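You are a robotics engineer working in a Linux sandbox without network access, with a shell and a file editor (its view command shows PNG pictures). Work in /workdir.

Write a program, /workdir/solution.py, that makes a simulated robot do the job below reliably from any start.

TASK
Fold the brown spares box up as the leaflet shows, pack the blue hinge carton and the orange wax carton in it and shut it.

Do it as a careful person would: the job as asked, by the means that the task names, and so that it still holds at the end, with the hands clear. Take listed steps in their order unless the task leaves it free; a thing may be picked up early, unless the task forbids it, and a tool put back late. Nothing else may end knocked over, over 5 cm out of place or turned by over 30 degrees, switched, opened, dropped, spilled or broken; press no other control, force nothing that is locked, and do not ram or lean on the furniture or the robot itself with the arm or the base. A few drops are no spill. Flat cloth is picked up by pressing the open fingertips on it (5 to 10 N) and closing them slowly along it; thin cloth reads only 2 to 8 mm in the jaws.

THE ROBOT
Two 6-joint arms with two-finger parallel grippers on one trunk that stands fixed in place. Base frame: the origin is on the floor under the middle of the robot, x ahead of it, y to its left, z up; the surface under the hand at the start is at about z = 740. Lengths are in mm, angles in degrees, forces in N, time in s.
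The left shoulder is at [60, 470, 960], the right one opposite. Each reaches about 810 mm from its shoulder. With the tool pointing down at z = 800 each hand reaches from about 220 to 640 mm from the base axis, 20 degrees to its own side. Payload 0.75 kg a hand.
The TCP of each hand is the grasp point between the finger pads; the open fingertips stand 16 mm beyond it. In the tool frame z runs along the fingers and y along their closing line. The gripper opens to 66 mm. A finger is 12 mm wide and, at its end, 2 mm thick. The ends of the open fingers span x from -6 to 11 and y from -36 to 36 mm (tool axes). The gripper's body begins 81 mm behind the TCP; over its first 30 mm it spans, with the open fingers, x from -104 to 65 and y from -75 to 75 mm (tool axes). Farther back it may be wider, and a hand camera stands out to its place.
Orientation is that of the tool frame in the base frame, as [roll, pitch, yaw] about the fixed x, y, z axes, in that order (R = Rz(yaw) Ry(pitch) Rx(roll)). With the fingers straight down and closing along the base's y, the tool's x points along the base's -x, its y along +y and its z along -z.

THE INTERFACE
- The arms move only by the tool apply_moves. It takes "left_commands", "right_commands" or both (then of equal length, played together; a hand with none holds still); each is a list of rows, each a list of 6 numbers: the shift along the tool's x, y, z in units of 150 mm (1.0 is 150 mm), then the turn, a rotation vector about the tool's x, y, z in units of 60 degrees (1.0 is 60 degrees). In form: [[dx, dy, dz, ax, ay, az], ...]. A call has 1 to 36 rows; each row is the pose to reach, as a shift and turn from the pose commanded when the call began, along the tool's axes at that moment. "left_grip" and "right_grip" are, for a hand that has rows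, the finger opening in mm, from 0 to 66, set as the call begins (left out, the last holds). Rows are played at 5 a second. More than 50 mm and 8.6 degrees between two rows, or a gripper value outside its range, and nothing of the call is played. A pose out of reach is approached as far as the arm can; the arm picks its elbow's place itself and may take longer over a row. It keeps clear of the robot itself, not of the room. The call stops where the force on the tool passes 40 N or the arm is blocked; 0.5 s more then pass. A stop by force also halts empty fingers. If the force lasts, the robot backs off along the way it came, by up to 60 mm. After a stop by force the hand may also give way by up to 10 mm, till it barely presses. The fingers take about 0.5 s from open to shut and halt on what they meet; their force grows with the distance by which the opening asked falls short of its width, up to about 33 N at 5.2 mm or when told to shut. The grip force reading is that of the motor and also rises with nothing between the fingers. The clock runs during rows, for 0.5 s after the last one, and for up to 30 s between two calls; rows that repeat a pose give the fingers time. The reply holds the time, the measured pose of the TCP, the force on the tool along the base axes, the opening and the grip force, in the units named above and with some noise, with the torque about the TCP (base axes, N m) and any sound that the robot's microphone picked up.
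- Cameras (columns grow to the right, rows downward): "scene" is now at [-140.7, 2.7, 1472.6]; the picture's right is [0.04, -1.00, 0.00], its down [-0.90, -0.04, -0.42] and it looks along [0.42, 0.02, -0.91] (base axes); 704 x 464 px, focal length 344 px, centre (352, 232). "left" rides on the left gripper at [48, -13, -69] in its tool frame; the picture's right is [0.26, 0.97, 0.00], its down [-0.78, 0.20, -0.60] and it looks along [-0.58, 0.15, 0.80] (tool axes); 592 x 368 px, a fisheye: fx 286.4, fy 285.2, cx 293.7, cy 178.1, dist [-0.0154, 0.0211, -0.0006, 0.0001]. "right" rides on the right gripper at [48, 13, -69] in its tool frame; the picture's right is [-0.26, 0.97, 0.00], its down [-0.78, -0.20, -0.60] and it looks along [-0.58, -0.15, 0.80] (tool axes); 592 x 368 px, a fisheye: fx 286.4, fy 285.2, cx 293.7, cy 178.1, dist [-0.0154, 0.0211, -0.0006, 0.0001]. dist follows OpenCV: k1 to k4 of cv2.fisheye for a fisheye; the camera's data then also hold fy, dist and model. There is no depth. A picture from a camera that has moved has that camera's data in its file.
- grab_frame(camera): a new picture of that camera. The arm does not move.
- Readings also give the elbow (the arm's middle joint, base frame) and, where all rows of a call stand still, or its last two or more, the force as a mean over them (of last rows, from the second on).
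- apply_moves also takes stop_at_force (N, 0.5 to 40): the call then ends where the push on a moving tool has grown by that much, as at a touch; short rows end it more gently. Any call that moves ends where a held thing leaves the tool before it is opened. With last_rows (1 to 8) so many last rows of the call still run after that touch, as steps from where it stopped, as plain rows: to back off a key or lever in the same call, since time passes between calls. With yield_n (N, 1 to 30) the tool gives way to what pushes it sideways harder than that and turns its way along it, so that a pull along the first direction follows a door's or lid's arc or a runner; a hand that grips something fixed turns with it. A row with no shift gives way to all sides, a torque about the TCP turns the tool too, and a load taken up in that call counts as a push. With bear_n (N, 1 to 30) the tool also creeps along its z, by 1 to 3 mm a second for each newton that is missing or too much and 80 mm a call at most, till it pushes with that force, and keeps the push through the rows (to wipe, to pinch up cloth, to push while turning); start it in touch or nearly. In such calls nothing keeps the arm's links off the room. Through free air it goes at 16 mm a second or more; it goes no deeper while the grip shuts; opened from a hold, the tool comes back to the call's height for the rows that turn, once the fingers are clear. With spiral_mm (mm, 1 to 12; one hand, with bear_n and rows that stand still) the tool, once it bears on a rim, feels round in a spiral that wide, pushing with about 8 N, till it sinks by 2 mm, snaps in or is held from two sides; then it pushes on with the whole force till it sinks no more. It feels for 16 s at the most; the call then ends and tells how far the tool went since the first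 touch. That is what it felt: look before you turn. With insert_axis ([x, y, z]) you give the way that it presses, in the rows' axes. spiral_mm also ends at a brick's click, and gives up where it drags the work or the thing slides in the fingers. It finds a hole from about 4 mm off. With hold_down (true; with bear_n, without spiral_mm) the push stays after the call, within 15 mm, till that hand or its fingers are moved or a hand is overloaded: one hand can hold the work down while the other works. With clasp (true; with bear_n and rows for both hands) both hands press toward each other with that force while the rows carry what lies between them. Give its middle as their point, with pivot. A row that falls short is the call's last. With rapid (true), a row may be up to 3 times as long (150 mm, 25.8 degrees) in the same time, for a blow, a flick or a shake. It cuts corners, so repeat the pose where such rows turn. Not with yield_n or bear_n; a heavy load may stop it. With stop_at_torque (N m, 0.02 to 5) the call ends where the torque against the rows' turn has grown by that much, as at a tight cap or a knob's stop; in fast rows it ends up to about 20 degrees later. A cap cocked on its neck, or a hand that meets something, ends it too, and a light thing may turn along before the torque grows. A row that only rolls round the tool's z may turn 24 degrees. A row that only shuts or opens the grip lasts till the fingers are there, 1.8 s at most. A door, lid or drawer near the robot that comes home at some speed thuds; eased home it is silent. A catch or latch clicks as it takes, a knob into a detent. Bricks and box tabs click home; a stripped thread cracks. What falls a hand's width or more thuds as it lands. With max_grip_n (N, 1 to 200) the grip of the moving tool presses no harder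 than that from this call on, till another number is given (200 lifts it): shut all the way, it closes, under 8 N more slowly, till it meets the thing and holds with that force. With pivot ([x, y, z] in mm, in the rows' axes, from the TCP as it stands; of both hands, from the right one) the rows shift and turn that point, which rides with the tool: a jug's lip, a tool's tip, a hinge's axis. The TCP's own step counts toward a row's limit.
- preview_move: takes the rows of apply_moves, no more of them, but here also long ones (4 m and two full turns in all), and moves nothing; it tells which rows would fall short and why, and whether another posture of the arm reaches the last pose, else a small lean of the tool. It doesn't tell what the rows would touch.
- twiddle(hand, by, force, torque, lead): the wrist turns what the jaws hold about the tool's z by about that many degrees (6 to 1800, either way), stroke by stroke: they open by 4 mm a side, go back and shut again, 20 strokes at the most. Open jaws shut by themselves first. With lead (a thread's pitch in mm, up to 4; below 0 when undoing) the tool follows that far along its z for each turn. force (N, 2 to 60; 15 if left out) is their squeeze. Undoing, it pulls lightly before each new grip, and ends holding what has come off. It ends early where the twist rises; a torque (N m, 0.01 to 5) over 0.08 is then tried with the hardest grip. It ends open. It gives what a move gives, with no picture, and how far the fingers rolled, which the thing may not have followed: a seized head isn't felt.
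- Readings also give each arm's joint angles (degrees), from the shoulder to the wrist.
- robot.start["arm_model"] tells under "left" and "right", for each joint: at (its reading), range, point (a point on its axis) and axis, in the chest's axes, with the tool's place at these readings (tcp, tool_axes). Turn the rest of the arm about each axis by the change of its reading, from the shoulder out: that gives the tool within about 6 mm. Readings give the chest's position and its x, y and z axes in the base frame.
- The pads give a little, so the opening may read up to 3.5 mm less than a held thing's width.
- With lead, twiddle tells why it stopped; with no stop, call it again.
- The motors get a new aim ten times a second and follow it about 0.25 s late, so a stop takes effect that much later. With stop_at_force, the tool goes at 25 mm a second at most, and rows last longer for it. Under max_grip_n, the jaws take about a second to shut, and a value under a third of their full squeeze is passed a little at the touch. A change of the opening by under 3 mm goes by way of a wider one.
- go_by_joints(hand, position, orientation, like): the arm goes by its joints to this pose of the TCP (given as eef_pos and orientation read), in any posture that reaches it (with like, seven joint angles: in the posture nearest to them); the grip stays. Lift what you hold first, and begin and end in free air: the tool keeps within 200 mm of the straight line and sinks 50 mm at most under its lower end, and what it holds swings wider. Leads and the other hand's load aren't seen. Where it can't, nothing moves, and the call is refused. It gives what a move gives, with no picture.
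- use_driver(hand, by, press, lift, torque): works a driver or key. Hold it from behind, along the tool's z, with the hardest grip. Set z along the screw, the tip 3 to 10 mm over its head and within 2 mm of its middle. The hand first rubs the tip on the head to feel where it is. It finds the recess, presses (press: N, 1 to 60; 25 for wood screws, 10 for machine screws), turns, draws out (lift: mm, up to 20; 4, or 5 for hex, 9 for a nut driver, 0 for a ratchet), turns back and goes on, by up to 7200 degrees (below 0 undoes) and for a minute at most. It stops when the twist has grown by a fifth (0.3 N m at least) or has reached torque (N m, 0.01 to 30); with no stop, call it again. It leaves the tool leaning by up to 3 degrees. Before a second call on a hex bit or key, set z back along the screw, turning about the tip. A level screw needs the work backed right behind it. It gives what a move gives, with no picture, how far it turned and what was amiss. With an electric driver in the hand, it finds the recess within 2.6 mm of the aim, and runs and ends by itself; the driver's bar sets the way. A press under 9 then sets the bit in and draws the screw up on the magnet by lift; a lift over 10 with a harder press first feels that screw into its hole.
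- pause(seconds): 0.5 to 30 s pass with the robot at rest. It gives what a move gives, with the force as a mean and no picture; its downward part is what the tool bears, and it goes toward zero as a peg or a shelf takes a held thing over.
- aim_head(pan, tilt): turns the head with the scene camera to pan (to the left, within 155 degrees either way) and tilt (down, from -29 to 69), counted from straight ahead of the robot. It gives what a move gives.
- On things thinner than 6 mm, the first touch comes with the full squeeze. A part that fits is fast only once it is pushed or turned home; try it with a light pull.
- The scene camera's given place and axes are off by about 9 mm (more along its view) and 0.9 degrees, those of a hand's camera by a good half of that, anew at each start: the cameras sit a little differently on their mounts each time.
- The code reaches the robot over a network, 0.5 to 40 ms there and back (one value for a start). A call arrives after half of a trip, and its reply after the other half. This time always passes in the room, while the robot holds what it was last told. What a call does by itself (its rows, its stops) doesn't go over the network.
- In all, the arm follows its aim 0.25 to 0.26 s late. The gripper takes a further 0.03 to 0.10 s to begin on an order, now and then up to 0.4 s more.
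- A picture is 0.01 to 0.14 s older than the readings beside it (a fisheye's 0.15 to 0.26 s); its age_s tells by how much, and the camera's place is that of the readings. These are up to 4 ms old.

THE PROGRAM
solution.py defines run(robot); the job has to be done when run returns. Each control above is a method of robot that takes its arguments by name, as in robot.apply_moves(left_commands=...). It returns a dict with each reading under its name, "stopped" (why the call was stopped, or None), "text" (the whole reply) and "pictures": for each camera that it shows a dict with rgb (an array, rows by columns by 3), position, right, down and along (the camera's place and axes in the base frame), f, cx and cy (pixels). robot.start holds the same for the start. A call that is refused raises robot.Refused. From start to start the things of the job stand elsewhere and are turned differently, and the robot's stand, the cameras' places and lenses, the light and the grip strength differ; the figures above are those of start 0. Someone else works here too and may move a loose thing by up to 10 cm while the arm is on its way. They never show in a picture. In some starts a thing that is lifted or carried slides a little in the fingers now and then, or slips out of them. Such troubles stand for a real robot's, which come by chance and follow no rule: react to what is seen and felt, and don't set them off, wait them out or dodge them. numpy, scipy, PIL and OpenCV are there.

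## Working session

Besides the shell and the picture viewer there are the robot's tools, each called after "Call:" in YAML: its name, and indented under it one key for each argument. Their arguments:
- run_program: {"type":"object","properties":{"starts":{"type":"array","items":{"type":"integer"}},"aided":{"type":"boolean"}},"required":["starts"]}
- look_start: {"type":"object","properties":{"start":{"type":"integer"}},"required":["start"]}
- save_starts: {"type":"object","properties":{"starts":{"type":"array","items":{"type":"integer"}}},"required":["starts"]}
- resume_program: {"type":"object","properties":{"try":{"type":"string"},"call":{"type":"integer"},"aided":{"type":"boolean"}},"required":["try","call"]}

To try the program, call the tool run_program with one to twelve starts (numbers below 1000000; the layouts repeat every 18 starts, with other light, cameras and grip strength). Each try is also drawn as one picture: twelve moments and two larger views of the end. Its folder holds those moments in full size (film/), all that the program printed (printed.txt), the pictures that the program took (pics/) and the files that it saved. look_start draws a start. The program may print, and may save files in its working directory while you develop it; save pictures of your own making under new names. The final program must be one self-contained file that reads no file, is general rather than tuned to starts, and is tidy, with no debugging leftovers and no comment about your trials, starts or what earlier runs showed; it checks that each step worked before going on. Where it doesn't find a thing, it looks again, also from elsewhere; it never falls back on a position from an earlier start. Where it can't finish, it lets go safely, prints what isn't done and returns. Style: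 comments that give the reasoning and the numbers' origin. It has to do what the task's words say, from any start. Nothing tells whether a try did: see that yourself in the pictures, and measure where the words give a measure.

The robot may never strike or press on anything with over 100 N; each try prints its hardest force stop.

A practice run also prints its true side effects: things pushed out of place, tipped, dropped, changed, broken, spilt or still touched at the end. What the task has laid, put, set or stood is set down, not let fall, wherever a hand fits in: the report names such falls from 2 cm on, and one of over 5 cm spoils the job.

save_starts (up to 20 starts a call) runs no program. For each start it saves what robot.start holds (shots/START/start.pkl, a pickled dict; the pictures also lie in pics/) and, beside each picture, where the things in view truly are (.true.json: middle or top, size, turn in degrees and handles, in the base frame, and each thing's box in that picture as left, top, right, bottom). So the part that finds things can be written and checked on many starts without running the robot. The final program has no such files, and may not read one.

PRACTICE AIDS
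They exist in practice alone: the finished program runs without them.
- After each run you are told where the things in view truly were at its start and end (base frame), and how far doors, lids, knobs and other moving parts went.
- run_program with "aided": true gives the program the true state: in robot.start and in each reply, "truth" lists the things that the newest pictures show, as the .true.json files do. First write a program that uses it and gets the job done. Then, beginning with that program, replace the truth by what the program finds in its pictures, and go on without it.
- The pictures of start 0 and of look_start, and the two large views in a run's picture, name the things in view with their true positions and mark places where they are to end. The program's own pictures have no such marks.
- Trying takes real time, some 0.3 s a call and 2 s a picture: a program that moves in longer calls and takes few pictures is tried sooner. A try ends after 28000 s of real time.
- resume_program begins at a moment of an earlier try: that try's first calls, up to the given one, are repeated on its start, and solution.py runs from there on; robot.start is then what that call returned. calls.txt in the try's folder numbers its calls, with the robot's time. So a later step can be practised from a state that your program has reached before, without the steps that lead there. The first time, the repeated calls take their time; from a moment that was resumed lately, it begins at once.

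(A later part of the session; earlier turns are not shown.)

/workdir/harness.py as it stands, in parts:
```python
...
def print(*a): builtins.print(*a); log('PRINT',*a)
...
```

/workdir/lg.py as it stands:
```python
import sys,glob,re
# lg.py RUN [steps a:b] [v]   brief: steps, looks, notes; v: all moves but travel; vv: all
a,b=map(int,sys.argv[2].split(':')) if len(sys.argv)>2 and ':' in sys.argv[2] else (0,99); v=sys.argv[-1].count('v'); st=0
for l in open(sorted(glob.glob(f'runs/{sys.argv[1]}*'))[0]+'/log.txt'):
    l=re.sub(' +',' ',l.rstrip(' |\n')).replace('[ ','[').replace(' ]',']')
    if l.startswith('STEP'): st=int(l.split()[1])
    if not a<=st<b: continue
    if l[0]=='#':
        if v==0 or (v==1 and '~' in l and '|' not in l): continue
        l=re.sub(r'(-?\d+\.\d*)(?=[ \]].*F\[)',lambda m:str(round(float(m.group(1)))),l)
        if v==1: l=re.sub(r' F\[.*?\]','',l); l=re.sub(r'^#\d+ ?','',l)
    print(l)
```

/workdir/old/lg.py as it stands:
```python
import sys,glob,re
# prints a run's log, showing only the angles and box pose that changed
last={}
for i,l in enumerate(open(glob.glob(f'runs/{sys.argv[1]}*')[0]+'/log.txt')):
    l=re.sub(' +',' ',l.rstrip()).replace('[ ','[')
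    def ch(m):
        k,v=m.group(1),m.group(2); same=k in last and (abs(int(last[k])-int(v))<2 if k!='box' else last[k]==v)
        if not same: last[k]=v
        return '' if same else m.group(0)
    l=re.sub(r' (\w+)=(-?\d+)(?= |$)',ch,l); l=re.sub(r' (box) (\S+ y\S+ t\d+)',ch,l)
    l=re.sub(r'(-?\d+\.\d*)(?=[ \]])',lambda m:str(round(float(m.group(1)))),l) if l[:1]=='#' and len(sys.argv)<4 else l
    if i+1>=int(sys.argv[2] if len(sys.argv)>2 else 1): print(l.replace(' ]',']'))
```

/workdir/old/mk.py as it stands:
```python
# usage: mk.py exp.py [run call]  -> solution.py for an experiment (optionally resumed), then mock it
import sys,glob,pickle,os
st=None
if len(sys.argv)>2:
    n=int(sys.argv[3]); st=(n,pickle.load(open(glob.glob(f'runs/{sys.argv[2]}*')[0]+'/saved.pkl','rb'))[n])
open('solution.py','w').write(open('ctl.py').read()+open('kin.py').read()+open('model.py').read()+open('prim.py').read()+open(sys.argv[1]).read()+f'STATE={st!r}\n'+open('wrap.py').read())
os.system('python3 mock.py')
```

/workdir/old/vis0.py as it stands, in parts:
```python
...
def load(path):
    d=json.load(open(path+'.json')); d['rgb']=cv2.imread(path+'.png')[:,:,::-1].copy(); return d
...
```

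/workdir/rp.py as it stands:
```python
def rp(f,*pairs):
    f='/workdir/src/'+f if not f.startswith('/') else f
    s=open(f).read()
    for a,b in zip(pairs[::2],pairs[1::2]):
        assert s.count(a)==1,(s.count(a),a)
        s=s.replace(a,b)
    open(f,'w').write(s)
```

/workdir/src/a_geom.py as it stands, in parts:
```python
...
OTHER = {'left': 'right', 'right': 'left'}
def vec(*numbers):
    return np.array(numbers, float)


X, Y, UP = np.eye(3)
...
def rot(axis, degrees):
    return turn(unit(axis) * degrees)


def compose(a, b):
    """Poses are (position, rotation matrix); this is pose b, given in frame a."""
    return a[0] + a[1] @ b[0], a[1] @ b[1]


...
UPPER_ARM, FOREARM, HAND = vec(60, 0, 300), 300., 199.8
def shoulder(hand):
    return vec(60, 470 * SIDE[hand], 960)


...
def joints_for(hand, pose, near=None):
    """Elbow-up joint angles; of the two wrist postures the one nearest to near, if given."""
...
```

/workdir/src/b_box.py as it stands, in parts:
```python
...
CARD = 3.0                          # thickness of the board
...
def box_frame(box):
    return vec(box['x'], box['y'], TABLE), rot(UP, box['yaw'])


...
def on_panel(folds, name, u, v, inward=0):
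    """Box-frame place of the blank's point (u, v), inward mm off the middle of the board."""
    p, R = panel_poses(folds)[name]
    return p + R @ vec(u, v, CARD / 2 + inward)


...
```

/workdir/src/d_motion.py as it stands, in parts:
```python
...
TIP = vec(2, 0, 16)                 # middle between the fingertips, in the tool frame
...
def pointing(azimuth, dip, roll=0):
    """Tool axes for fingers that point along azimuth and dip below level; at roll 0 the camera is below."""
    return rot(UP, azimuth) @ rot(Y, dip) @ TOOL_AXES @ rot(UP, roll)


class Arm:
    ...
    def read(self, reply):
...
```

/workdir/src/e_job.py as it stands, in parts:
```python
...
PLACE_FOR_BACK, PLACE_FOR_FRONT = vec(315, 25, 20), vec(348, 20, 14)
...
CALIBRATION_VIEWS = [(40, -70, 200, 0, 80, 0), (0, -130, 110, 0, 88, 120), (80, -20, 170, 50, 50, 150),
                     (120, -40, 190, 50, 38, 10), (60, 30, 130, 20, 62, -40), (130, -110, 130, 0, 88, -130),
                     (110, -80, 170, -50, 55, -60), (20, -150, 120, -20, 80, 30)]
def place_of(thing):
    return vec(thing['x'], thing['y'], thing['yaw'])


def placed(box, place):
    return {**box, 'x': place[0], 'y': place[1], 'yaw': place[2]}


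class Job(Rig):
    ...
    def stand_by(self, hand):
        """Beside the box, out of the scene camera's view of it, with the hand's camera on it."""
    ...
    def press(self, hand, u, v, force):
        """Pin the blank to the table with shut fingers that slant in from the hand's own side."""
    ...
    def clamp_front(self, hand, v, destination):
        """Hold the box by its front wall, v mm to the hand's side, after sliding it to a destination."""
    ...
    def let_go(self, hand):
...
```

```bash
cd /workdir && python3 lg.py 063_start8 5:7 vv 2>&1 | cut -c1-250; echo; python3 lg.py 063_start6 6:7 vv 2>&1 | cut -c1-250; cat harness.py
```

```text
STEP 5 start the front wall after call 117 t=203
#118 let_go:9 L[18 91 71] e[0 1 -3] F[3 -9 -7] w0.0/25
#119~hover:3 R[-89 -105 73] e[-1 0 0] F[-8 -6 3] w66.0/0
LOOK3 #122 [313.2 24.4 19.3] err [7.4 -2.6 -0.2]
#123 crank:12 R[-89 -106 3] e[-1 0 0] F[6 5 27] w65.9/0
#124 crank:14 R[-89 -109 3] e[-1 -3 0] F[-10 -8 23] w60.8/10 | y=25 yaw=20
#125 crank:15 R[-89 -109 3] e[0 -3 0] F[-10 -12 25] w59.5/9 | rfe=32
#126 crank:18 R[-87 -106 53] e[1 0 0] F[11 7 -4] w65.5/0 | y=27 yaw=19 rfe=8
#127~hover:3 R[-97 -136 74] e[0 0 -1] F[8 6 -6] w65.5/0
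LOOK4 #130 [314.3 24.2 19.1] err [7.9 -2.8 -0.2] rfe=13/8
#131 take_ear:10 R[-99 -136 6] e[-2 0 0] F[1 0 4] w65.5/0
#132 take_ear:11 R[-99 -136 6] e[-2 0 0] F[-1 -1 4] w54.2/32 | back=20
#133 drag:8 R[-79 -142 8] e[-1 0 0] F[-8 -7 4] w54.2/32 | x=341 y=23 yaw=14
#134~press:5 L[17 90 74] e[0 0 0] F[-6 6 3] w0.0/26
#135 press:10 L[12 64 4] e[0 -1 2] F[-3 6 25] w0.0/26 | rfe=10
#136 start_wall:17 R[-91 -136 22] e[-1 -2 -1] F[12 9 -7] w54.0/31 | rfe=18 front=22
#137 start_wall:18 R[-91 -136 22] e[-1 -2 0] F[7 5 -6] w66.0/0 | rfe=12
#138 start_wall:20 R[-60 -126 97] e[1 0 0] F[0 1 -6] w66.0/0
LOOK5 #141 [349.9 19.5 13.9] err [8.1 -2.5 -0.] front=23/22 rfe=12/12
STEP 6 fold up the front wall after call 141 t=237
#142 press:10 L[11 65 4] e[0 -1 1] F[-4 7 24] w0.0/26
#143~fold_front:18 R[-92 -150 62] e[0 0 -1] F[9 7 -4] w0.0/26
#144 fold_front:19 R[-94 -151 4] e[-2 0 1] F[-5 -4 24] w0.0/26 | rfe=-0 front=0
#145 fold_front:20 R[-92 -150 61] e[0 0 -2] F[0 0 -7] w65.8/0 | rfe=6 front=10
#146~fold_front:22 R[-129 -41 70] e[-1 1 -1] F[-7 -7 4] w65.8/0
#147 fold_front:23 R[-130 -41 7] e[-2 2 0] F[-7 -6 9] w66.0/1 | front=5
#148 fold_front:25 R[-74 -36 50] e[-6 6 1] F[-17 -6 6] w66.0/1 | x=364 y=28 yaw=23 front=58
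#149 fold_front:25 R[-30 -40 39] e[-2 2 -3] F[-16 -7 7] w66.0/0 | front=104
#150 fold_front:25 R[-19 -37 24] e[-4 5 2] F[-16 -8 15] w66.0/0 | rfe=-1 lfe=-2 front=136
#152 fold_front:27 R[-99 -71 90] e[1 1 0] F[10 6 -7] w65.8/0 | lfe=-0 front=82
#153 fold_front:28 R[60 -252 128] e[0 -2 -2] F[-12 0 1] w65.8/0
LOOK6 #156 [373.7 25.1 23.] err [8.3 -2.9 -0.] front=82/82 lfe=-2/-0 rfe=1/-1

STEP 6 fold up the front wall after call 164 t=265
#165 press:10 L[8 64 4] e[-1 -2 1] F[-7 12 27] w0.0/25
#166~fold_front:18 R[-91 -149 62] e[1 1 -1] F[10 7 -6] w0.0/24
#167 fold_front:19 R[-95 -151 5] e[-2 -1 2] F[-3 -3 26] w0.0/25 | rfe=-0 front=0
#168 fold_front:20 R[-89 -149 63] e[3 1 0] F[1 1 -7] w65.5/0 | rfe=6 front=10
#169~fold_front:22 R[-128 -41 70] e[0 1 0] F[-6 -6 4] w65.5/0
#170 fold_front:23 R[-129 -41 7] e[-1 2 1] F[-8 -8 10] w65.9/1 | x=351
STOP 171 stopped in row 5 (left hand): the force on the tool passed its limit at 40 N (the readings
BYJ 171 left go_on
BYJ 172 right go_on
#174 fold_front:25 R[-55 -48 51] e[13 -6 2] F[-8 -6 4] w65.5/0 | x=362 y=20 yaw=16 front=15
#175 fold_front:25 R[-19 -49 38] e[9 -7 -4] F[-11 -5 3] w65.5/0
#176 fold_front:25 R[-13 -47 15] e[2 -5 -7] F[-10 -5 5] w65.5/0
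#178 fold_front:27 R[-101 -74 88] e[-1 -2 -2] F[9 6 -6] w65.5/0
#179 fold_front:28 R[62 -252 129] e[2 -2 -1] F[-13 -1 1] w65.5/0
LOOK9 #182 [364. 22.1 16.8] err [2.1 2. 0.3] front=14/15 lfe=0/1 rfe=7/6
PRINT Trying to fold up the front wall: the front fold stands at only 14 degrees
BYJ 183 right back_off
#185 back_off:15 R[70 -256 129] e[0 0 0] F[-2 0 -1] w65.5/0
#186 back_off:17 R[70 -256 129] e[0 0 0] F[-3 0 -2] w65.5/0
#187~stand_by:7 R[-103 -294 189] e[0 0 -1] F[10 0 -1] w65.5/0
BYJ 187 left back_off
LOOK10 #192 [364. 21. 16.8] err [1.8 1.4 0.5] front=16/15
#193 press:10 L[4 65 5] e[4 -3 2] F[-3 4 18] w0.0/0
#194~fold_front:18 R[-91 -148 63] e[0 2 0] F[-8 -4 1] w0.0/25
#195 fold_front:19 R[-95 -149 4] e[-3 1 1] F[-3 -3 24] w0.0/25 | rfe=-0 front=0
#196 fold_front:20 R[-93 -148 62] e[-1 2 -1] F[0 1 -7] w65.9/0 | rfe=6 front=9
#197~fold_front:22 R[-130 -41 71] e[0 1 1] F[-7 -5 4] w65.9/0
#198 fold_front:23 R[-131 -41 8] e[-1 1 2] F[-5 -3 5] w65.9/0
#199 fold_front:25 R[-69 -36 50] e[-1 6 1] F[-15 -4 3] w65.9/1 | x=372 y=24 yaw=20 front=77
#200 fold_front:25 R[-29 -37 41] e[0 5 0] F[-14 -3 7] w65.9/1 | rfe=1 front=127
#201 fold_front:25 R[-18 -39 28] e[-3 3 6] F[-18 -10 20] w65.9/1 | rfe=-33 front=149 lfe=-33
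#203 fold_front:27 R[-98 -72 89] e[2 0 -1] F[9 6 -6] w65.9/0 | rfe=-36 front=94 lfe=-36
#204 fold_front:28 R[61 -253 129] e[1 -3 -1] F[-15 -1 1] w65.9/0
LOOK11 #207 [373.8 27.2 20.5] err [1.2 2.4 0.1] front=93/94 lfe=-37/-36 rfe=-36/-36
# ---- development harness (not part of the final program)
import pickle, sys, builtins, traceback, time
np.set_printoptions(precision=1, suppress=True, linewidth=200)
_f=open('log.txt','w')
def log(*a): builtins.print(*a,file=_f,flush=True)
def print(*a): builtins.print(*a); log('PRINT',*a)
TN={'front wall':'front','back wall':'back','tuck flap':'flap','lid':'lid'}
for _s in SIDE: TN.update({f'{_s} front ear':f'{_s} front ear',f'{_s} back ear':f'{_s} back ear',f'{_s} outer wall':f'{_s} outer',f'{_s} wall top':f'{_s} top',f'{_s} inner wall':f'{_s} inner',f'{_s} lid wing':f'{_s} wing'})
def ab(k): return k if ' ' not in k else ''.join(w[0] for w in k.split())
def truebox(T):
    b={}; A=[];B=[]; N=[]
    for t in T or []:
        if t['name']=='brown spares box': b.update(x=t['centre'][0],y=t['centre'][1],yaw=t['yaw']+90,tilt=t['tilt']); A.append((0,0)); B.append(t['centre'][:2]); N.append(t['n']); nb=t['n']
        elif 'now' in t and t['name'].startswith('brown'):
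            n=TN[t['name'][17:]]; b[n]=t['now']; a={'front':(-66.5,0),'back':(66.5,0),'left outer':(0,108.3),'right outer':(0,-108.3)}.get(n)
            if a: A.append(a); B.append(t['pivot'][:2]); N.append(t['n'])
    if 'x' in b:
        k=np.array(N)==max(N); A=np.array(A)[k];B=np.array(B)[k]; a=(A-A.mean(0))@[1,1j]; c=(B-B.mean(0))@[1,1j]; y=np.degrees(np.angle((c*a.conj()).sum()))
        if len(A)>1: b['yaw']=float(np.clip(y,b['yaw']-.5,b['yaw']+.5)) if nb==max(N) else y
        b['x'],b['y']=B.mean(0)-rot(UP,b['yaw'])[:2,:2]@A.mean(0)
    return b
class Spy:
    def __init__(s,r): s.r=r; s.n=0; s.start=r.start; s.Refused=r.Refused; s.last=r.start; s.T={}
    def __getattr__(s,k):
        def f(**a):
            o=getattr(s.r,k)(**a); s.n+=1
            if 'left_ft_force' in o: s.last=o
            s.T.update({t['name']:{**t,'n':s.n} for t in o.get('truth',[])})
            if o.get('stopped'): log('STOP',s.n,o['stopped'][:90])
            for key in o:
                if key=='heard' or 'reach' in key: log('NOTE',s.n,key,o[key])
            return o
        return f
def I(v): return '['+' '.join(str(int(round(x))) for x in v)+']'
class Dev(Job):
    shown={}; looks=[]; taken=[]
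    def play(s,paths,*a,**k):
        if a: return Job.play(s,paths,*a,**k)
        try: Job.play(s,paths,**k)
        finally:
            f=sys._getframe(1)
            tr=f.f_code.co_name=='travel'
            while f.f_code.co_name in ('move','lift','travel'): f=f.f_back
            b=truebox(s.robot.T.values()); ch={k:v for k,v in b.items() if abs(v-s.shown.get(k,0))>=(1.5 if k!='yaw' else .7)}; s.shown.update(ch)
            log(f"#{s.robot.n}{'~' if tr else ' '}{f.f_code.co_name}:{f.f_lineno-f.f_code.co_firstlineno}",*[f"{h[0].upper()}{I(s.where(h,True)[0])} e{s.where(h,True)[0]-s.where(h)[0]} F{I(rot(UP,-s.box['yaw'])@s.robot.last[h+'_ft_force'])} w{s.arms[h].opening:.1f}/{s.robot.last[h+'_finger_force']:.0f}" for h in paths],'|',*[f'{ab(k)}={v:.0f}' for k,v in ch.items()])
    def byj(s,*a): log('BYJ',s.robot.n,a[0],sys._getframe(1).f_code.co_name); return Job.by_joints(s,*a)
    def view(s,c):
        v=Job.view(s,c); s.taken.append(dict(n=s.robot.n,cam=c,picture=v.picture,pose=v.pose,middles=v.middles,radii=v.radii,q=s.arms[c].q if c in SIDE else None,truth=list(s.robot.T.values()),box=dict(s.box))); return v
    def look(s,*h,**k):
        i=len(s.taken); before=dict(s.box)
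        try: return Job.look(s,*h,**k)
        finally:
            b=truebox(s.robot.T.values()); s.looks.append(dict(n=s.robot.n,views=(i,len(s.taken)),before=before,unsure=k.get('unsure') or {},after=dict(s.box),truth=b))
            log(f'LOOK{len(s.looks)-1} #{s.robot.n}',place_of(s.box),'err',place_of(s.box)-place_of(b) if 'x' in b else '',*[f"{ab(n)}={s.box.get(n,0):.0f}/{b.get(n,999):.0f}" for n in NAMES[1:] if n in (k.get('unsure') or {}) or abs(s.box.get(n,0)-b.get(n,s.box.get(n,0)))>5])
    def locate(s,name,views,*a):
        o=Job.locate(s,name,views,*a); t=s.robot.T.get(name); log('CARTON',name[:4],len(s.taken)-1,o and place_of(o),t and (t['centre'],t['yaw'],t['tilt']),['%.2f'%find_carton(v,name,s.box,*a)[1] for v in views]); return o
    def seat(s,*a): o=Job.seat(s,*a); log('SEAT',o); return o
    def calibrate(s,*a):
        Job.calibrate(s,*a); b=truebox(s.robot.T.values()); log('CAL',place_of(s.box),place_of(b) if 'x' in b else '',s.scene_error)
        for h in SIDE: log('   ',s.arms[h].errors)
def run(robot):
    r=Spy(robot)
    if STATE:
        Dev.by_joints=lambda *a:0; P=dict(position=[0,0,0],right=[1,0,0],down=[0,1,0],along=[0,0,1]); r.start={'t':0,**r.start,'pictures':dict(left=P,right=P)}; r.last=r.start
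        for h in SIDE:
            for k,v in (('_eef_pos',[300,0,900]),('_orientation',[180,0,180]),('_grip_width',0),('_joint angles',[0]*7)): r.start.setdefault(h+k,v)
    job=Dev(r); Dev.by_joints=Dev.byj; steps=job.steps(); saved={}; first=0
    if STATE:
        first,r.n,A,J=pickle.loads(STATE); vars(job).update(J)
        for h in A: vars(job.arms[h]).update(A[h])
    try:
        for i,(what,step,folds) in enumerate(steps):
            if i<first: continue
            saved[i]=pickle.dumps((i,r.n,{h:vars(a) for h,a in job.arms.items()},{k:v for k,v in vars(job).items() if k not in ('robot','arms')}))
            log(f'STEP {i} {what} after call {r.n} t={r.last["t"]:.0f}')
            if i>=LAST: break
            if not job.attempt(what,step,folds): print('gave up',what); break
        else: print('DONE')
    except Exception: builtins.print(traceback.format_exc()[-400:])
    pickle.dump(saved,open('saved.pkl','wb'))
    for t in job.taken: t['picture']={**t['picture'],'rgb':cv2.imencode('.png',t['picture']['rgb'])[1]}
    pickle.dump((job.taken,job.looks),open('pics.pkl','wb'))
```

```bash
cd /workdir && for r in 059 060_start1 060_start2 061_start4 061_start7 063_start12 063_start16; do echo == $r; python3 lg.py $r 5:8 2>&1 | grep -E "LOOK|PRINT|STOP|NOTE" | cut -c1-160; done
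```

```text
== 059
== 060_start1
LOOK6 #140 [314.4 23.7 19.] err [-2. -0.3 -0.2]
LOOK7 #148 [314.4 23.7 19.1] err [-2. -0.3 -0.1] rfe=11/8
LOOK8 #159 [350.3 19.7 14.4] err [-1.3 -0.7 -0.2] front=22/22 rfe=3/12
LOOK9 #174 [366. 24. 19.2] err [-1. 0. -0.2] front=87/90 lfe=-27/-24 rfe=-5/-24
LOOK10 #200 [362.7 28.5 19.3] err [-1.2 -1.3 -0.4] back=94/94 lid=0/-0 lbe=-38/-44 rfe=-5/-24 rbe=-4/-44 rw=0/-0
== 060_start2
LOOK3 #119 [313.7 22.4 20.3] err [-2.9 2.8 0.5]
LOOK4 #127 [314.4 22.4 20.2] err [-3. 2.6 0.5] rfe=8/8
LOOK5 #138 [348.7 20.4 14.5] err [-4.5 3.2 0.4] front=25/23 rfe=13/12
LOOK6 #153 [365.9 25.1 19.6] err [-2.8 4.1 0.2] front=88/89 lfe=-20/-18 rfe=-19/-18
LOOK7 #178 [364.6 32.7 19.6] err [-2.4 4.7 0.3] back=95/95 lid=-1/-1 lbe=-41/-45 rbe=-45/-45 rw=-0/-2
== 061_start4
LOOK3 #122 [313.4 22.8 19.6] err [-3.6 5.4 0.7]
LOOK4 #130 [314.5 23.3 19.5] err [-3.3 5.3 1.] rfe=13/8
LOOK5 #141 [351.1 19.2 13.7] err [-2.9 6.2 0.9] front=23/22 rfe=14/12
LOOK6 #156 [365.9 23.8 17.9] err [-3.3 7.1 0.6] front=90/90 lfe=-25/-21 rfe=-21/-21
LOOK7 #182 [361.1 26.9 17.7] err [-2.9 6.9 1.1] back=93/94 lid=0/-0 lbe=-45/-44 rbe=-44/-44 rw=-2/-3
== 061_start7
LOOK3 #122 [313.4 24.6 19.9] err [6.2 3.6 0.7]
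LOOK4 #130 [313.7 24.5 20.1] err [6.3 3.3 0.9] rfe=14/8
STOP 136 stopped in row 6 (right hand): the held thing left the tool; the commanded pose is now the
LOOK5 #144 [349.2 19.4 13.3] err [6.6 4. 0.7] front=2/0 rfe=8/11
PRINT Trying to start the front wall: the front fold stands at only 2 degrees
LOOK6 #154 [348.7 18.9 13.1] err [5.9 3.7 0.6] front=1/0 rfe=12/11
LOOK7 #159 [349.3 18.9 13.3] err [6.3 4.3 0.5] rfe=16/11
LOOK8 #170 [349.8 18. 14.] err [5.4 4.2 0.9] front=24/23 rfe=15/11
LOOK9 #185 [363.7 21.8 17.8] err [5.4 4.6 0.4] front=88/91 lfe=-28/-26 rfe=-22/-26
LOOK10 #211 [348.9 26.4 21.4] err [5.8 4. 0.7] back=93/93 lid=1/0 lbe=-36/-38 rbe=-37/-38 rw=3/1
== 063_start12
LOOK9 #175 [315. 24.2 19.5] err [-1. -3.6 -0.9] rbe=20/12
LOOK10 #183 [314.7 22.9 19.8] err [-1.3 -4.5 -0.7] rfe=14/8 rbe=20/12
LOOK11 #194 [351.6 20.7 13.6] err [-1.8 -4.5 -0.7] front=21/21 rfe=14/12 rbe=20/12
LOOK12 #209 [360.7 22.3 16.1] err [-1.7 -4. -0.9] front=94/94 lfe=-39/-38 rfe=-40/-38 rbe=20/12
LOOK13 #236 [347. 24.6 19.7] err [-1. -4.3 -0.8] back=92/92 lid=1/1 lbe=-34/-35 rbe=-34/-35 rw=3/2
== 063_start16
LOOK3 #124 [313. 24.7 19.9] err [-1.4 0.7 0.3] rbe=18/12
LOOK4 #132 [314.4 23.9 19.9] err [-1. 0.1 0.2] rfe=15/11 rbe=18/12
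LOOK5 #143 [348.8 20.2 14.1] err [-2.2 0.6 0.6] front=24/23 rfe=17/13 rbe=18/12
LOOK6 #158 [364.4 25.1 17.4] err [-1.1 1.4 0.1] front=88/91 lfe=-28/-28 rfe=-28/-28 rbe=18/12
LOOK7 #184 [352.1 26.6 20.1] err [-0.8 0.8 0.3] back=92/92 lid=0/0 lbe=-38/-39 rbe=-38/-39 rw=3/1
```

```bash
cd /workdir && python3 lg.py 063_start12 3:4 v 2>&1 | cut -c1-200 | head -30; python3 lg.py 063_start12 7:20 2>&1 | cut -c1-200
```

```text
STEP 3 start the back wall after call 118 t=190
LOOK3 #122 [314. 24.7 12.2] err [-1. -3.4 -1.]
crank:12 R[84 -105 2] e[-4 1 -1] w65.9/0
crank:14 R[84 -106 2] e[-4 0 -1] w61.9/11
crank:15 R[85 -105 3] e[-3 1 0] w59.9/10 | rbe=33
crank:18 R[89 -107 52] e[1 -1 -1] w66.1/0 | rbe=10
LOOK4 #130 [314.3 23.7 12.9] err [-1. -3.9 -0.7] rbe=14/10
take_ear:10 R[96 -136 5] e[0 0 0] w66.1/0
take_ear:11 R[96 -136 4] e[-1 0 -1] w54.5/27
drag:8 R[114 -123 5] e[0 -1 -2] w54.5/27 | x=317 yaw=20
press:10 L[11 63 4] e[-1 -2 1] w0.0/20
STOP 136 stopped in row 7 (right hand): the held thing left the tool; the commanded pose is now the
BYJ 136 left go_on
BYJ 137 right go_on
start_wall:17 R[91 -136 22] e[0 -2 -1] w43.9/0 | x=319 rbe=12
start_wall:18 R[90 -135 21] e[0 -1 -1] w66.1/0
start_wall:20 R[61 -127 96] e[0 -1 -1] w66.1/0
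LOOK5 #144 [318.2 23.9 20.4] err [-0.8 -3.1 -0.7] back=-0/0 rbe=10/12
PRINT Trying to start the back wall: the back fold stands at only -0 degrees
BYJ 145 right back_off
back_off:15 R[56 -125 97] e[0 0 0] w66.1/0
back_off:17 R[57 -125 111] e[2 0 1] w66.1/0
BYJ 149 left back_off
LOOK6 #154 [318.4 23.3 20.2] err [-0.6 -3.7 -0.9] back=-0/0 rbe=13/12
let_go:9 L[16 91 73] e[0 -1 -1] w0.0/20
LOOK7 #159 [317.7 23.8 20.4] err [-1.3 -3.2 -0.8] rbe=14/12
take_ear:10 R[95 -137 2] e[-2 -1 -3] w66.1/0
take_ear:11 R[95 -138 1] e[-2 -2 -4] w54.4/27 | x=317 rbe=9
drag:8 R[95 -135 5] e[1 0 -2] w54.4/27
press:10 L[12 64 5] e[0 -1 2] w0.0/21 | back=2 rbe=14
STEP 7 fold up the back wall after call 209 t=341
LOOK13 #236 [347. 24.6 19.7] err [-1. -4.3 -0.8] back=92/92 lid=1/1 lbe=-34/-35 rbe=-34/-35 rw=3/2
STEP 8 fold in the left ears after call 236 t=421
LOOK14 #241 [346.7 24.3 19.4] err [-1.2 -4.6 -0.7]
LOOK15 #255 [425.1 1.7 -0.] err [-2.7 -5.7 -1.1] lfe=-38/-38 lbe=-34/-35
LOOK16 #277 [426.2 2.2 0.1] err [-2. -5.2 -1.1] lfe=78/83 lbe=80/81
STEP 9 fold in the right ears after call 277 t=493
LOOK17 #284 [426.8 2.2 0.4] err [-1.5 -5.3 -0.9]
LOOK18 #297 [426.4 1.8 0.7] err [-2. -5.6 -0.6] rfe=-37/-38 rbe=-35/-35
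LOOK19 #319 [426.2 1.4 0.7] err [-2.2 -6. -0.6] rfe=78/82 rbe=80/80
STEP 10 raise the right wall after call 319 t=570
LOOK20 #323 [427.1 2.3 0.3] err [-1.3 -5.1 -1.]
LOOK21 #336 [427.9 3.7 1.4] err [-1.9 -5.1 -0.7] rfe=78/87 ro=46/46 ri=11/13
STEP 11 lock the right wall after call 336 t=599
NOTE 343 heard click, click
LOOK22 #349 [427.4 3.2 0.7] err [-1.9 -5.2 -0.8] ro=88/90
STEP 12 raise the left wall after call 349 t=620
LOOK23 #356 [427. 2.9 0.4] err [-2.3 -5.4 -1.1]
LOOK24 #363 [426.9 3.5 0.5] err [-2.2 -5.2 -1.1]
LOOK25 #376 [429.2 1.8 0.3] err [-1.4 -5.6 -0.4] lfe=78/86 lo=46/46 li=13/12
STEP 13 lock the left wall after call 376 t=667
NOTE 383 heard click, click
LOOK26 #389 [426.9 3.7 0.6] err [-2.3 -5.1 -1.1] lo=89/90
STEP 14 pack the blue hinge carton after call 389 t=690
CARTON blue 86 [322.5 442.1 89.8] ([318.0, 444.0, 749.0], 91.0, 0) ['0.96']
CARTON blue 87 [322.5 442.3 88.5] ([318.0, 444.0, 749.0], 91.0, 0) ['0.94']
CARTON blue 88 [322.3 440.1 91.4] ([320.0, 443.0, 749.0], 90.0, 0) ['0.98']
SEAT [0.8 1.1 5.4]
LOOK27 #405 [426.3 3.4 0.5] err [-2.9 -5.4 -1.1]
LOOK28 #409 [426.6 3.3 0.5] err [-2.6 -5.5 -1.1]
CARTON blue 91 [399.7 188.9 -0.3] ([396.0, 191.0, 762.0], -178.0, 3) ['0.98']
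SEAT [3.2 -1.7 4.9]
CARTON blue 93 [432.8 39.8 2.] ([435.0, 45.0, 752.0], -178.0, 0) ['0.89']
CARTON blue 93 [431.7 39. 1.2] ([435.0, 45.0, 752.0], -178.0, 0) ['0.95']
STEP 15 pack the orange wax carton after call 420 t=744
CARTON oran 94 [287.8 -290.1 90.1] ([294.0, -286.0, 749.0], -89.0, 0) ['0.98']
CARTON oran 95 [288.1 -289.9 90.] ([294.0, -286.0, 749.0], -89.0, 0) ['0.97']
CARTON oran 96 [287.7 -286.8 89.7] ([292.0, -285.0, 749.0], -89.0, 0) ['0.98']
SEAT [2. 1.3 5.2]
LOOK29 #433 [426.9 3.8 0.3] err [-2.2 -5.2 -1.3]
LOOK30 #437 [427. 3.6 0.4] err [-2.2 -5.4 -1.2]
CARTON oran 99 [403.5 -180.5 3.] ([405.0, -175.0, 763.0], -178.0, 4) ['1.00']
SEAT [3.9 0.8 5.4]
CARTON oran 101 [432. -32. 2.1] ([434.0, -27.0, 752.0], -178.0, 0) ['0.97']
CARTON oran 101 [437.7 -36.1 9.5] ([434.0, -27.0, 752.0], -178.0, 0) ['0.80']
STEP 16 fold the tuck flap after call 448 t=788
LOOK31 #453 [427.2 3.8 0.8] err [-2. -5.2 -0.8]
LOOK32 #460 [380.2 -1.6 -0.2] err [-2. -5.2 -0.7] lid=1/0 flap=2/0
LOOK33 #471 [379.3 1. -0.1] err [-2.1 -4.8 -0.9] lid=2/1 flap=53/56 rw=-1/-1
STEP 17 fold the right wing after call 471 t=834
LOOK34 #483 [380.2 2.7 0.8] err [-1.8 -5.3 -1.2] back=91/91 lid=-0/0 rw=88/86
STEP 18 fold the left wing after call 483 t=857
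LOOK35 #492 [379.6 2.6 0.6] err [-2. -4.6 -1.2]
LOOK36 #498 [380.6 3.5 1.2] err [-1.8 -4.1 -0.8] lid=1/0 lw=2/0
LOOK37 #510 [380.8 3.4 0.9] err [-1.6 -3.6 -0.9] back=88/87 lid=-1/-0 lw=87/86
STEP 19 shut the lid after call 510 t=912
LOOK38 #519 [380.1 2.7 0.9] err [-2. -4.3 -0.7] lid=0/-0 flap=51/55
STOP 523 stopped in row 1 (right hand): the held thing left the tool; the commanded pose is now the
BYJ 523 left go_on
BYJ 524 right go_on
LOOK39 #529 [366.5 -1.4 -0.3] err [1.2 -3.5 -0.2] lid=19/19 flap=124/138
STOP 530 stopped in row 11 (right hand): the held thing left the tool; the commanded pose is now th
BYJ 530 left go_on
STOP 531 stopped (right hand): the held thing left the tool; the commanded pose is now the measured
BYJ 531 right go_on
LOOK40 #539 [366.5 -0.6 -0.9] err [-2.3 -3.6 -0.9] lid=75/76 flap=93/101
LOOK41 #547 [364.7 -2.8 -1.3] err [-1.4 -4.3 -0.8] lid=87/91 lw=90/89 rw=90/89
PRINT DONE
```

```bash
cd /workdir && python3 lg.py 063_start12 19:20 v 2>&1 | cut -c1-200; python3 lg.py 063_start16 19:20 v 2>&1 | cut -c1-200
```

```text
STEP 19 shut the lid after call 510 t=912
~stand_by:7 L[-25 286 190] e[1 -1 0] w66.1/0 | yaw=2
let_go:6 R[-67 -31 23] e[1 -1 -1] w2.0/27
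let_go:7 R[-102 -59 99] e[1 1 0] w29.9/0
LOOK38 #519 [380.1 2.7 0.9] err [-2. -4.3 -0.7] lid=0/-0 flap=51/55
tuck_flap:18 R[59 -12 224] e[-1 3 0] w43.9/0
tuck_flap:20 R[-18 -15 149] e[1 0 -5] w45.0/3 | back=91 lid=26 flap=116
STOP 523 stopped in row 1 (right hand): the held thing left the tool; the commanded pose is now the
BYJ 523 left go_on
BYJ 524 right go_on
tuck_flap:22 R[-18 -18 150] e[0 -3 -4] w43.7/2 | x=373 y=3 yaw=0 lid=21 flap=122
LOOK39 #529 [366.5 -1.4 -0.3] err [1.2 -3.5 -0.2] lid=19/19 flap=124/138
STOP 530 stopped in row 11 (right hand): the held thing left the tool; the commanded pose is now th
BYJ 530 left go_on
STOP 531 stopped (right hand): the held thing left the tool; the commanded pose is now the measured
BYJ 531 right go_on
tuck_flap:34 R[-21 -10 92] e[-2 3 4] w40.1/0 | x=368 yaw=-0 lw=89 lid=72 flap=128 rw=89
tuck_flap:39 R[-20 -11 89] e[-1 3 3] w41.2/3 | lid=74 flap=117
tuck_flap:39 R[-18 -12 86] e[1 1 0] w47.5/0 | lid=76 flap=101
tuck_flap:39 R[-15 -14 85] e[4 0 -1] w57.8/1
LOOK40 #539 [366.5 -0.6 -0.9] err [-2.3 -3.6 -0.9] lid=75/76 flap=93/101
shut_lid:15 R[-21 -17 64] e[4 -2 -1] w57.2/0 | lid=91 flap=89
shut_lid:17 R[-21 -16 154] e[3 -1 0] w57.6/0
LOOK41 #547 [364.7 -2.8 -1.3] err [-1.4 -4.3 -0.8] lid=87/91 lw=90/89 rw=90/89
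PRINT DONE
STEP 19 shut the lid after call 458 t=850
let_go:6 R[-66 -30 22] e[-1 -1 -2] w1.9/23
let_go:7 R[-99 -58 98] e[1 1 0] w30.0/0
LOOK32 #467 [377. 5. 0.6] err [-2.4 1. 0.4] lid=-0/-0 flap=55/55
tuck_flap:18 R[55 -14 222] e[-2 1 -1] w43.9/0
tuck_flap:20 R[-20 -15 147] e[-1 0 -7] w44.6/4 | back=91 lid=29 flap=117
STOP 471 stopped in row 1 (right hand): the held thing left the tool; the commanded pose is now the
BYJ 471 left go_on
BYJ 472 right go_on
tuck_flap:22 R[-17 -17 151] e[2 -2 -3] w38.4/4 | x=362 y=2 yaw=-1 lid=19 flap=133
LOOK33 #477 [357.5 2. -1.6] err [-1.9 0.6 0.1] lid=17/17 flap=127/134
tuck_flap:34 R[-14 -10 94] e[2 2 8] w37.9/0 | x=353 y=-1 yaw=-2 rw=89 lid=71 flap=140 lw=89
tuck_flap:39 R[-16 -10 92] e[1 2 7] w40.3/4 | front=88 flap=130
tuck_flap:39 R[-16 -10 87] e[0 2 2] w49.2/4 | lid=75 flap=114
tuck_flap:39 R[-14 -13 86] e[2 0 0] w58.3/0 | y=-3 flap=99
LOOK34 #484 [349.7 -1.9 -2.8] err [-2.5 0.7 -0.1] lid=75/76 flap=113/99
shut_lid:15 R[-18 -16 66] e[6 -1 2] w58.6/1 | x=343 y=-8 yaw=-3 lid=91 flap=89
shut_lid:17 R[-22 -17 154] e[2 -2 0] w58.3/0 | x=341 y=-10
LOOK35 #492 [339.9 -9.3 -3.4] err [-1.2 0.7 0.3] lid=88/91 lw=90/89 rw=90/89
PRINT DONE
```

```bash
cd /workdir && cat mk.py mock.py rp.py | head -150
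```

```text
# usage: mk.py [final | LAST [run step]]
import sys,glob,pickle,re
src=''.join(open(f).read() for f in sorted(glob.glob('/workdir/src/[a-y]_*.py')))
if sys.argv[1:2]==['final']: src+=open('/workdir/src/z_run.py').read()
else:
    st=None
    if len(sys.argv)>3:
        st=pickle.load(open(glob.glob(f'/workdir/runs/{sys.argv[2]}*')[0]+'/saved.pkl','rb'))[int(sys.argv[3])]; print('resume at call',pickle.loads(st)[1])
    src+=f'STATE={st!r}\nLAST={sys.argv[1] if len(sys.argv)>1 else 99}\n'+open('/workdir/harness.py').read()
    import os
    if os.environ.get('TRIES'): src=src.replace('for again in range(5)','for again in range(%s)'%os.environ['TRIES'])
open('/workdir/solution.py','w').write(src); compile(src,'s','exec')
"""Kinematic stand-in: checks reach, joint limits and clearances of the whole plan for a layout."""
exec(open('/workdir/dv.py').read())
from scipy.spatial import cKDTree
import functools
_m=open('/workdir/model.py').read(); exec(_m[_m.index('def _boxpts'):_m.index('def pdist')].replace('def hand(','@functools.lru_cache(None)\ndef handpts('))
def pdist(P,sh,i):
    Q=(P-sh.shifts[i])@sh.turns[i]; return np.hypot(np.maximum(-depth_in(NAMES[i],Q),0),Q[:,2]-1.5)-1.5
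def here():
    f=sys._getframe(1); o=[]
    while f:
        if f.f_code.co_filename.endswith('e_job.py') or f.f_code.co_name=='travel': o.append(f'{f.f_code.co_name}:{f.f_lineno-f.f_code.co_firstlineno}')
        f=f.f_back
    return o
class Mock:
    class Refused(Exception): pass
    def __init__(s,n):
        s.start=pickle.load(open(f'/workdir/shots/{n}/start.pkl','rb')); s.T={}
        for c in ('scene','left','right'): s.T.update({t['name']:t for t in json.load(open(f'/workdir/shots/{n}/pics/000_{c}.true.json'))['things']})
        s.st=dict(s.start); s.n=s.pics=0; s.q={h:jq(s.st,h) for h in SIDE}; s.c={h:tool_pose(h,s.q[h]) for h in SIDE}; s.held={}
        s.cart={k:dict(x=s.T[k]['centre'][0],y=s.T[k]['centre'][1],yaw=s.T[k]['yaw']) for k in CARTONS}
    def check(s,h,W):
        if not hasattr(s,'job'): return
        job=s.job; sh=Shape(job.box); w=s.st[h+'_grip_width']; p,R=s.c[h]; q=s.q[h]; free=W is not None and s.free
        def note(k,d): W[k]=min(W.get(k,99),round(float(d)))
        if q[1]>70 or q[2]>178 or q[2]<12 or q[4]>126 or q[4]<-105 or abs(q[3])>175 or abs(q[5])>175: W['limit']=q.round()
        pts={n:P@R.T+p for n,P in handpts(round(w),h).items()}
        for n,P in pts.items():
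            d=np.hypot(np.maximum(P[:,0]-176,0),np.maximum(abs(P[:,2]-812)-23,0)).min()
            if d<8: note(n+'-chest',d)
            if n[0]!='f' and P[:,2].min()<748: note(n+'-table',P[:,2].min()-740)
            if P[:,0].max()>610 : note(n+'-far',610-P[:,0].max()); W['at']=P[P[:,0].argmax()].round()
            for k,c in s.cart.items():
                if k in s.held: continue
                Q=(P-box_frame(c)[0])@box_frame(c)[1]-(0,0,9); d=np.linalg.norm(np.maximum(abs(Q)-CARTONS[k][1]/2,0),axis=1).min()
                if d<(4 if any(w in s.at for w in ('pick','park','pack','set_down')) else 20): note(n+'-'+k[:4],d)
            if free:
                for i in range(len(NAMES)):
                    d=pdist(P,sh,i).min()
                    if d<8: note(n+'-'+NAMES[i],d)
        for k in s.held:
            c=compose(s.c[CARTONS[k][0]],s.held[k]); z=CARTONS[k][1]/2; P=_boxpts((-z[0],z[0]),(-z[1],z[1]),(0,2*z[2]))@c[1].T+c[0]
            for i in range(1,len(NAMES)):
                d=pdist(P,sh,i).min()
                if d<6: note(k[:4]+'-'+NAMES[i],d)
        o=OTHER[h]; B=np.vstack(list(handpts(round(s.st[o+'_grip_width']),o).values()))[::3]@s.c[o][1].T+s.c[o][0]
        d=cKDTree(B).query(np.vstack(list(pts.values()))[::3],distance_upper_bound=30)[0].min()
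        if d<25: note('HANDS',d)
    def finish(s,h,W):
        if W: print(' ',s.n,h[0],s.at,*[f'{k} {v}' for k,v in W.items()])
        p,R=s.c[h]; s.st[h+'_eef_pos']=list(p); s.st[h+'_orientation']=list(Rotation.from_matrix(R).as_euler('xyz',degrees=True)); s.st[h+'_joint angles']=list(np.insert(s.q[h],2,0))
    def apply_moves(s,**k):
        s.n+=1; s.st=dict(s.st); json.dumps(k); s.at=' '.join(here()[:3]); s.free=any(w in s.at for w in ('travel','pack','carry'))
        for h in SIDE:
            rows=k.get(h+'_commands'); W={}
            if rows is None: continue
            if h+'_grip' in k:
                g=k[h+'_grip']; m=k.get('max_grip_n'); name=[n for n in CARTONS if CARTONS[n][0]==h][0]
                if name in s.held: c=compose(s.c[h],s.held.pop(name)); s.cart[name]=dict(x=c[0][0],y=c[0][1],yaw=np.degrees(np.arctan2(c[1][1,0],c[1][0,0])))
                if (g,m)==(30,20): g=CARTONS[name][1][1]; s.held[name]=relative(s.c[h],box_frame(s.cart[name]))
                s.st[h+'_grip_width']=60 if m==12 else 55.7 if (g,m)==(44,200) else max(g,1.9)
            p0,R0=s.c[h]
            for r in rows:
                c=p0+R0@np.array(r[:3])*150,R0@turn(60*np.array(r[3:])); assert steps_needed(s.c[h],c,50,8.6)==1
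                q=joints_for(h,c,s.q[h])
                if np.abs(q-s.q[h]).max()>25: W['jump']=q.round()
                s.c[h]=c; s.q[h]=q; s.check(h,W)
            s.finish(h,W)
        s.st['t']+=0.5+0.2*len(k.get('left_commands') or k['right_commands']); return s.st
    def go_by_joints(s,hand,position,orientation,like):
        s.n+=1; s.at='BYJ '+' '.join(here()[:3]); s.free=True; W={}
        for q in np.linspace(s.q[hand],joints_for(hand,(np.array(position),Rotation.from_euler('xyz',orientation,degrees=True).as_matrix()),np.delete(like,2)),15):
            s.q[hand]=q; s.c[hand]=tool_pose(hand,q); s.check(hand,W)
        s.finish(hand,W); s.st['t']+=2; return s.st
    def aim_head(s,pan,tilt): s.n+=1; return s.st
    def pause(s,seconds): s.n+=1; s.st['t']+=seconds; return s.st
class Fake(Job):
    def view(s,c): s.robot.pics+=1
    def look(s,*h,unsure=None,closely=False): s.box={**s.box,**(unsure or {})}; closely and s.close_views(*h); s.views('scene',*h); s.clicks+=1; return 0
    def find_blank(s): t=s.robot.T['brown spares box']; s.box=dict(x=t['centre'][0],y=t['centre'][1],yaw=t['yaw']+90); s.views('scene')
    def calibrate(s,shots,scene):
        if len(shots)<2*len(CALIBRATION_VIEWS): print('  shots',[h[0] for h,_,_ in shots])
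        if os.environ.get('Q'): print(*[f'{h} {q.round()}' for h,_,q in shots],sep='\n')
    def locate(s,name,*a):
        m=s.robot
        if name not in m.held: return m.cart[name]
        c=compose(m.c[CARTONS[name][0]],m.held[name]); return dict(x=c[0][0],y=c[0][1],yaw=np.degrees(np.arctan2(c[1][1,0],c[1][0,0])))
    def call(s,*a,**k): s.clicks+=1; return Job.call(s,*a,**k)
if __name__=='__main__':
    last=int(sys.argv[1])
    for n in map(int,sys.argv[2:]):
        m=Mock(n); job=m.job=Fake(m); job.box=dict(x=300,y=0,yaw=0)
        for what,step,_ in job.steps()[:last]:
            try: step()
            except Trouble as e: print('  TROUBLE',what,e)
        print('layout',n,m.n,'calls',m.pics,'pics',round(m.st['t']),'s')
def rp(f,*pairs):
    f='/workdir/src/'+f if not f.startswith('/') else f
    s=open(f).read()
    for a,b in zip(pairs[::2],pairs[1::2]):
        assert s.count(a)==1,(s.count(a),a)
        s=s.replace(a,b)
    open(f,'w').write(s)
```

```bash
cd /workdir && cat > t4.py <<'E'
exec(open('/workdir/dv.py').read())
st=pickle.load(open('shots/0/start.pkl','rb'))
print([j['range'] for j in st['arm_model']['right']['joints']] if 'joints' in st['arm_model']['right'] else st['arm_model']['right'].keys())
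axes = rot(Y, 85) @ rot(UP, -24) @ rot(X, 22) @ pointing(90, 0, 180)
def at(angle, v=120):
    wing, slant = np.interp(angle, [22, 150], [20, -16]), np.interp(angle, [22, 90, 150], [22, -10, -20])
    return on_panel({'back': angle, 'right wing': wing}, 'right wing', 208, -v), rot(Y, 90 - angle) @ rot(UP, -wing) @ rot(X, slant) @ pointing(90, 0, 180)
for pl in [(348,20,14),(358,22,17),(366,25,19.6),(372,30,20)]:
    o=[]
    for p,A in [(vec(185,-200,90),axes),(vec(185,-185,56),axes),(vec(185,-180,90),axes),(vec(185,-172,56),axes),(vec(196,-120,56),axes),at(32),at(45,200),at(60,200),at(94,200)]:
        pose=compose(box_frame(placed({},pl)),(p-A@TIP,A))
        d=np.linalg.norm(pose[0]-HAND*pose[1][:,2]-shoulder('right'))
        try: o.append((round(d),round(joints_for('right',pose)[1],1)))
        except Trouble: o.append((round(d),None))
    print(pl,o)
E
python3 t4.py
```

```text
dict_keys(['at', 'range', 'point', 'axis', 'slides', 'tcp', 'tool_axes'])
(348, 20, 14) [(497, np.float64(50.8)), (503, np.float64(55.6)), (499, np.float64(51.0)), (504, np.float64(55.7)), (523, np.float64(58.6)), (515, np.float64(60.9)), (491, np.float64(54.7)), (489, np.float64(53.0)), (455, np.float64(42.8))]
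(358, 22, 17) [(527, np.float64(55.7)), (532, np.float64(60.2)), (528, np.float64(55.7)), (533, np.float64(60.3)), (549, np.float64(63.4)), (542, np.float64(65.3)), (522, np.float64(59.3)), (521, np.float64(57.7)), (487, np.float64(47.2))]
(366, 25, 19.6) [(553, np.float64(60.7)), (557, np.float64(65.1)), (553, np.float64(60.6)), (557, np.float64(65.2)), (571, np.float64(68.6)), (564, np.float64(70.0)), (548, np.float64(64.0)), (547, np.float64(62.5)), (514, np.float64(51.4))]
(372, 30, 20) [(563, np.float64(62.9)), (567, np.float64(67.4)), (563, np.float64(62.9)), (567, np.float64(67.4)), (581, np.float64(71.3)), (574, np.float64(72.4)), (558, np.float64(66.0)), (557, np.float64(64.5)), (523, np.float64(53.1))]
```

```bash
cd /workdir && python3 - <<'E'
from rp import rp
rp('e_job.py',
"""def placed(box, place):""",
"""def distance(place, other):
    \"\"\"How far apart two places of the box are; a degree moves its edges by about 3 mm.\"\"\"
    return np.abs((place - other) * (1, 1, 3)).max()


def placed(box, place):""",
"return np.abs((place_of(box) - place_of(expected)) * (1, 1, 3)).max()","return distance(place_of(box), place_of(expected))",
"""        for u, v, distance, azimuth, dip, roll in CALIBRATION_VIEWS:""","""        for u, v, gap, azimuth, dip, roll in CALIBRATION_VIEWS:""",
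"place = target - distance * axes","place = target - gap * axes",
"""        self.stand_by(OTHER[hand])
        self.let_go(hand)
        arm.tip, place, axes = TIP, vec(-66.5""","""        if not self.arms[OTHER[hand]].pins_blank:
            self.stand_by(OTHER[hand])
        self.let_go(hand)
        arm.tip, place, axes = TIP, vec(-66.5""",
"""        if np.abs((destination - place_of(self.box)) * (1, 1, 3)).max() > 12:
""","""        if self.arms[OTHER[hand]].pins_blank:
            self.stand_by(OTHER[hand])
        if distance(place_of(self.box), destination) > 12:
""",
"""            pins_blank = arm.holding and arm.holding[0] == 'press'      # that keeps it from tipping
            if not pins_blank:
""","""            if not arm.pins_blank:
""",
"""            if not pins_blank:
                self.stand_by(hand)""","""            if not arm.pins_blank:
                self.stand_by(hand)""",
"""            # Left bent, the cranked ear would prop the wall on the side panel past 90 degrees.
            arm.tip, place = TIP, vec(-92, -150, CARD)""",
"""            # Left bent, the cranked ear would prop the wall on the side panel past 90 degrees.
            # It is flattened close to the line of the wall's crease, which leaves the wall raised.
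            arm.tip, place = TIP, vec(-78, -150, CARD)""",
"""        self.press('left', 15, 200, 16)
        arm.tip, start = TIP, max""","""        if distance(place_of(self.box), PLACE_FOR_FRONT) > 15:      # the wing would be out of reach
            self.clamp_front(hand, 62, PLACE_FOR_FRONT)
        self.press('left', 15, 200, 16)
        self.let_go(hand)
        arm.tip, start = TIP, max""")
rp('d_motion.py',
"""    def read(self, reply):""","""    @property
    def pins_blank(self):
        return bool(self.holding) and self.holding[0] == 'press'

    def read(self, reply):""")
E
python3 mock.py 9 8; sed -i 's/^if __name__==.__main__.:/if os.environ.get("SHOVE"):\n    _ff=Job.fold_front\n    def ff(s): _ff(s); s.box=placed(s.box,(372,30,21))\n    Job.fold_front=ff\n&/' mock.py; SHOVE=1 python3 mock.py 8 8; TRIES=3 python3 mk.py 7 063_start8 6
```

```text
  70 l set_down:7 put_aside:6 park:7 f--blue 3
  106 r set_down:7 put_aside:6 park:7 f+-oran 3
  147 r travel:13 fold_back:21 d405-far -41 at [ 645. -296.  919.]
  148 r travel:13 fold_back:21 d405-far -33 at [ 633. -221.  870.] rail-far -17 f+-far -7 cam-far -23
  149 r travel:13 fold_back:21 cam-far -24 at [ 634. -227.  856.]
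  150 r BYJ travel:16 fold_back:21 cam-far -24 at [ 634. -227.  856.]
  151 r fold_back:22 cam-far -24 at [ 627. -141.  828.]
  152 r fold_back:25 cam-far -12 at [ 615. -146.  859.]
  153 r fold_back:26 cam-far -5 at [ 615. -146.  859.]
  193 l travel:13 fold_ears:21 rail-far -39 at [631. 320. 987.] d405-far -24 wrist-far -21
  194 l BYJ travel:16 fold_ears:21 rail-far -39 at [631. 320. 987.] d405-far -24 wrist-far -21
  195 l fold_ears:22 rail-far -39 at [631. 292. 932.] d405-far -23 wrist-far -21
  196 l fold_ears:24 rail-far -21 at [617. 228. 858.] d405-far -5 wrist-far -2
layout 8 215 calls 50 pics 439 s
  70 l set_down:7 put_aside:6 park:7 f--blue 3
  106 r set_down:7 put_aside:6 park:7 f+-oran 3
  160 r travel:13 fold_back:21 cam-far -26 at [ 636. -225.  862.]
  161 r BYJ travel:16 fold_back:21 cam-far -26 at [ 636. -225.  862.]
  162 r fold_back:22 cam-far -24 at [ 627. -141.  828.]
  163 r fold_back:25 cam-far -12 at [ 615. -146.  859.]
  164 r fold_back:26 cam-far -5 at [ 615. -146.  859.]
layout 8 185 calls 42 pics 374 s
resume at call 141
```

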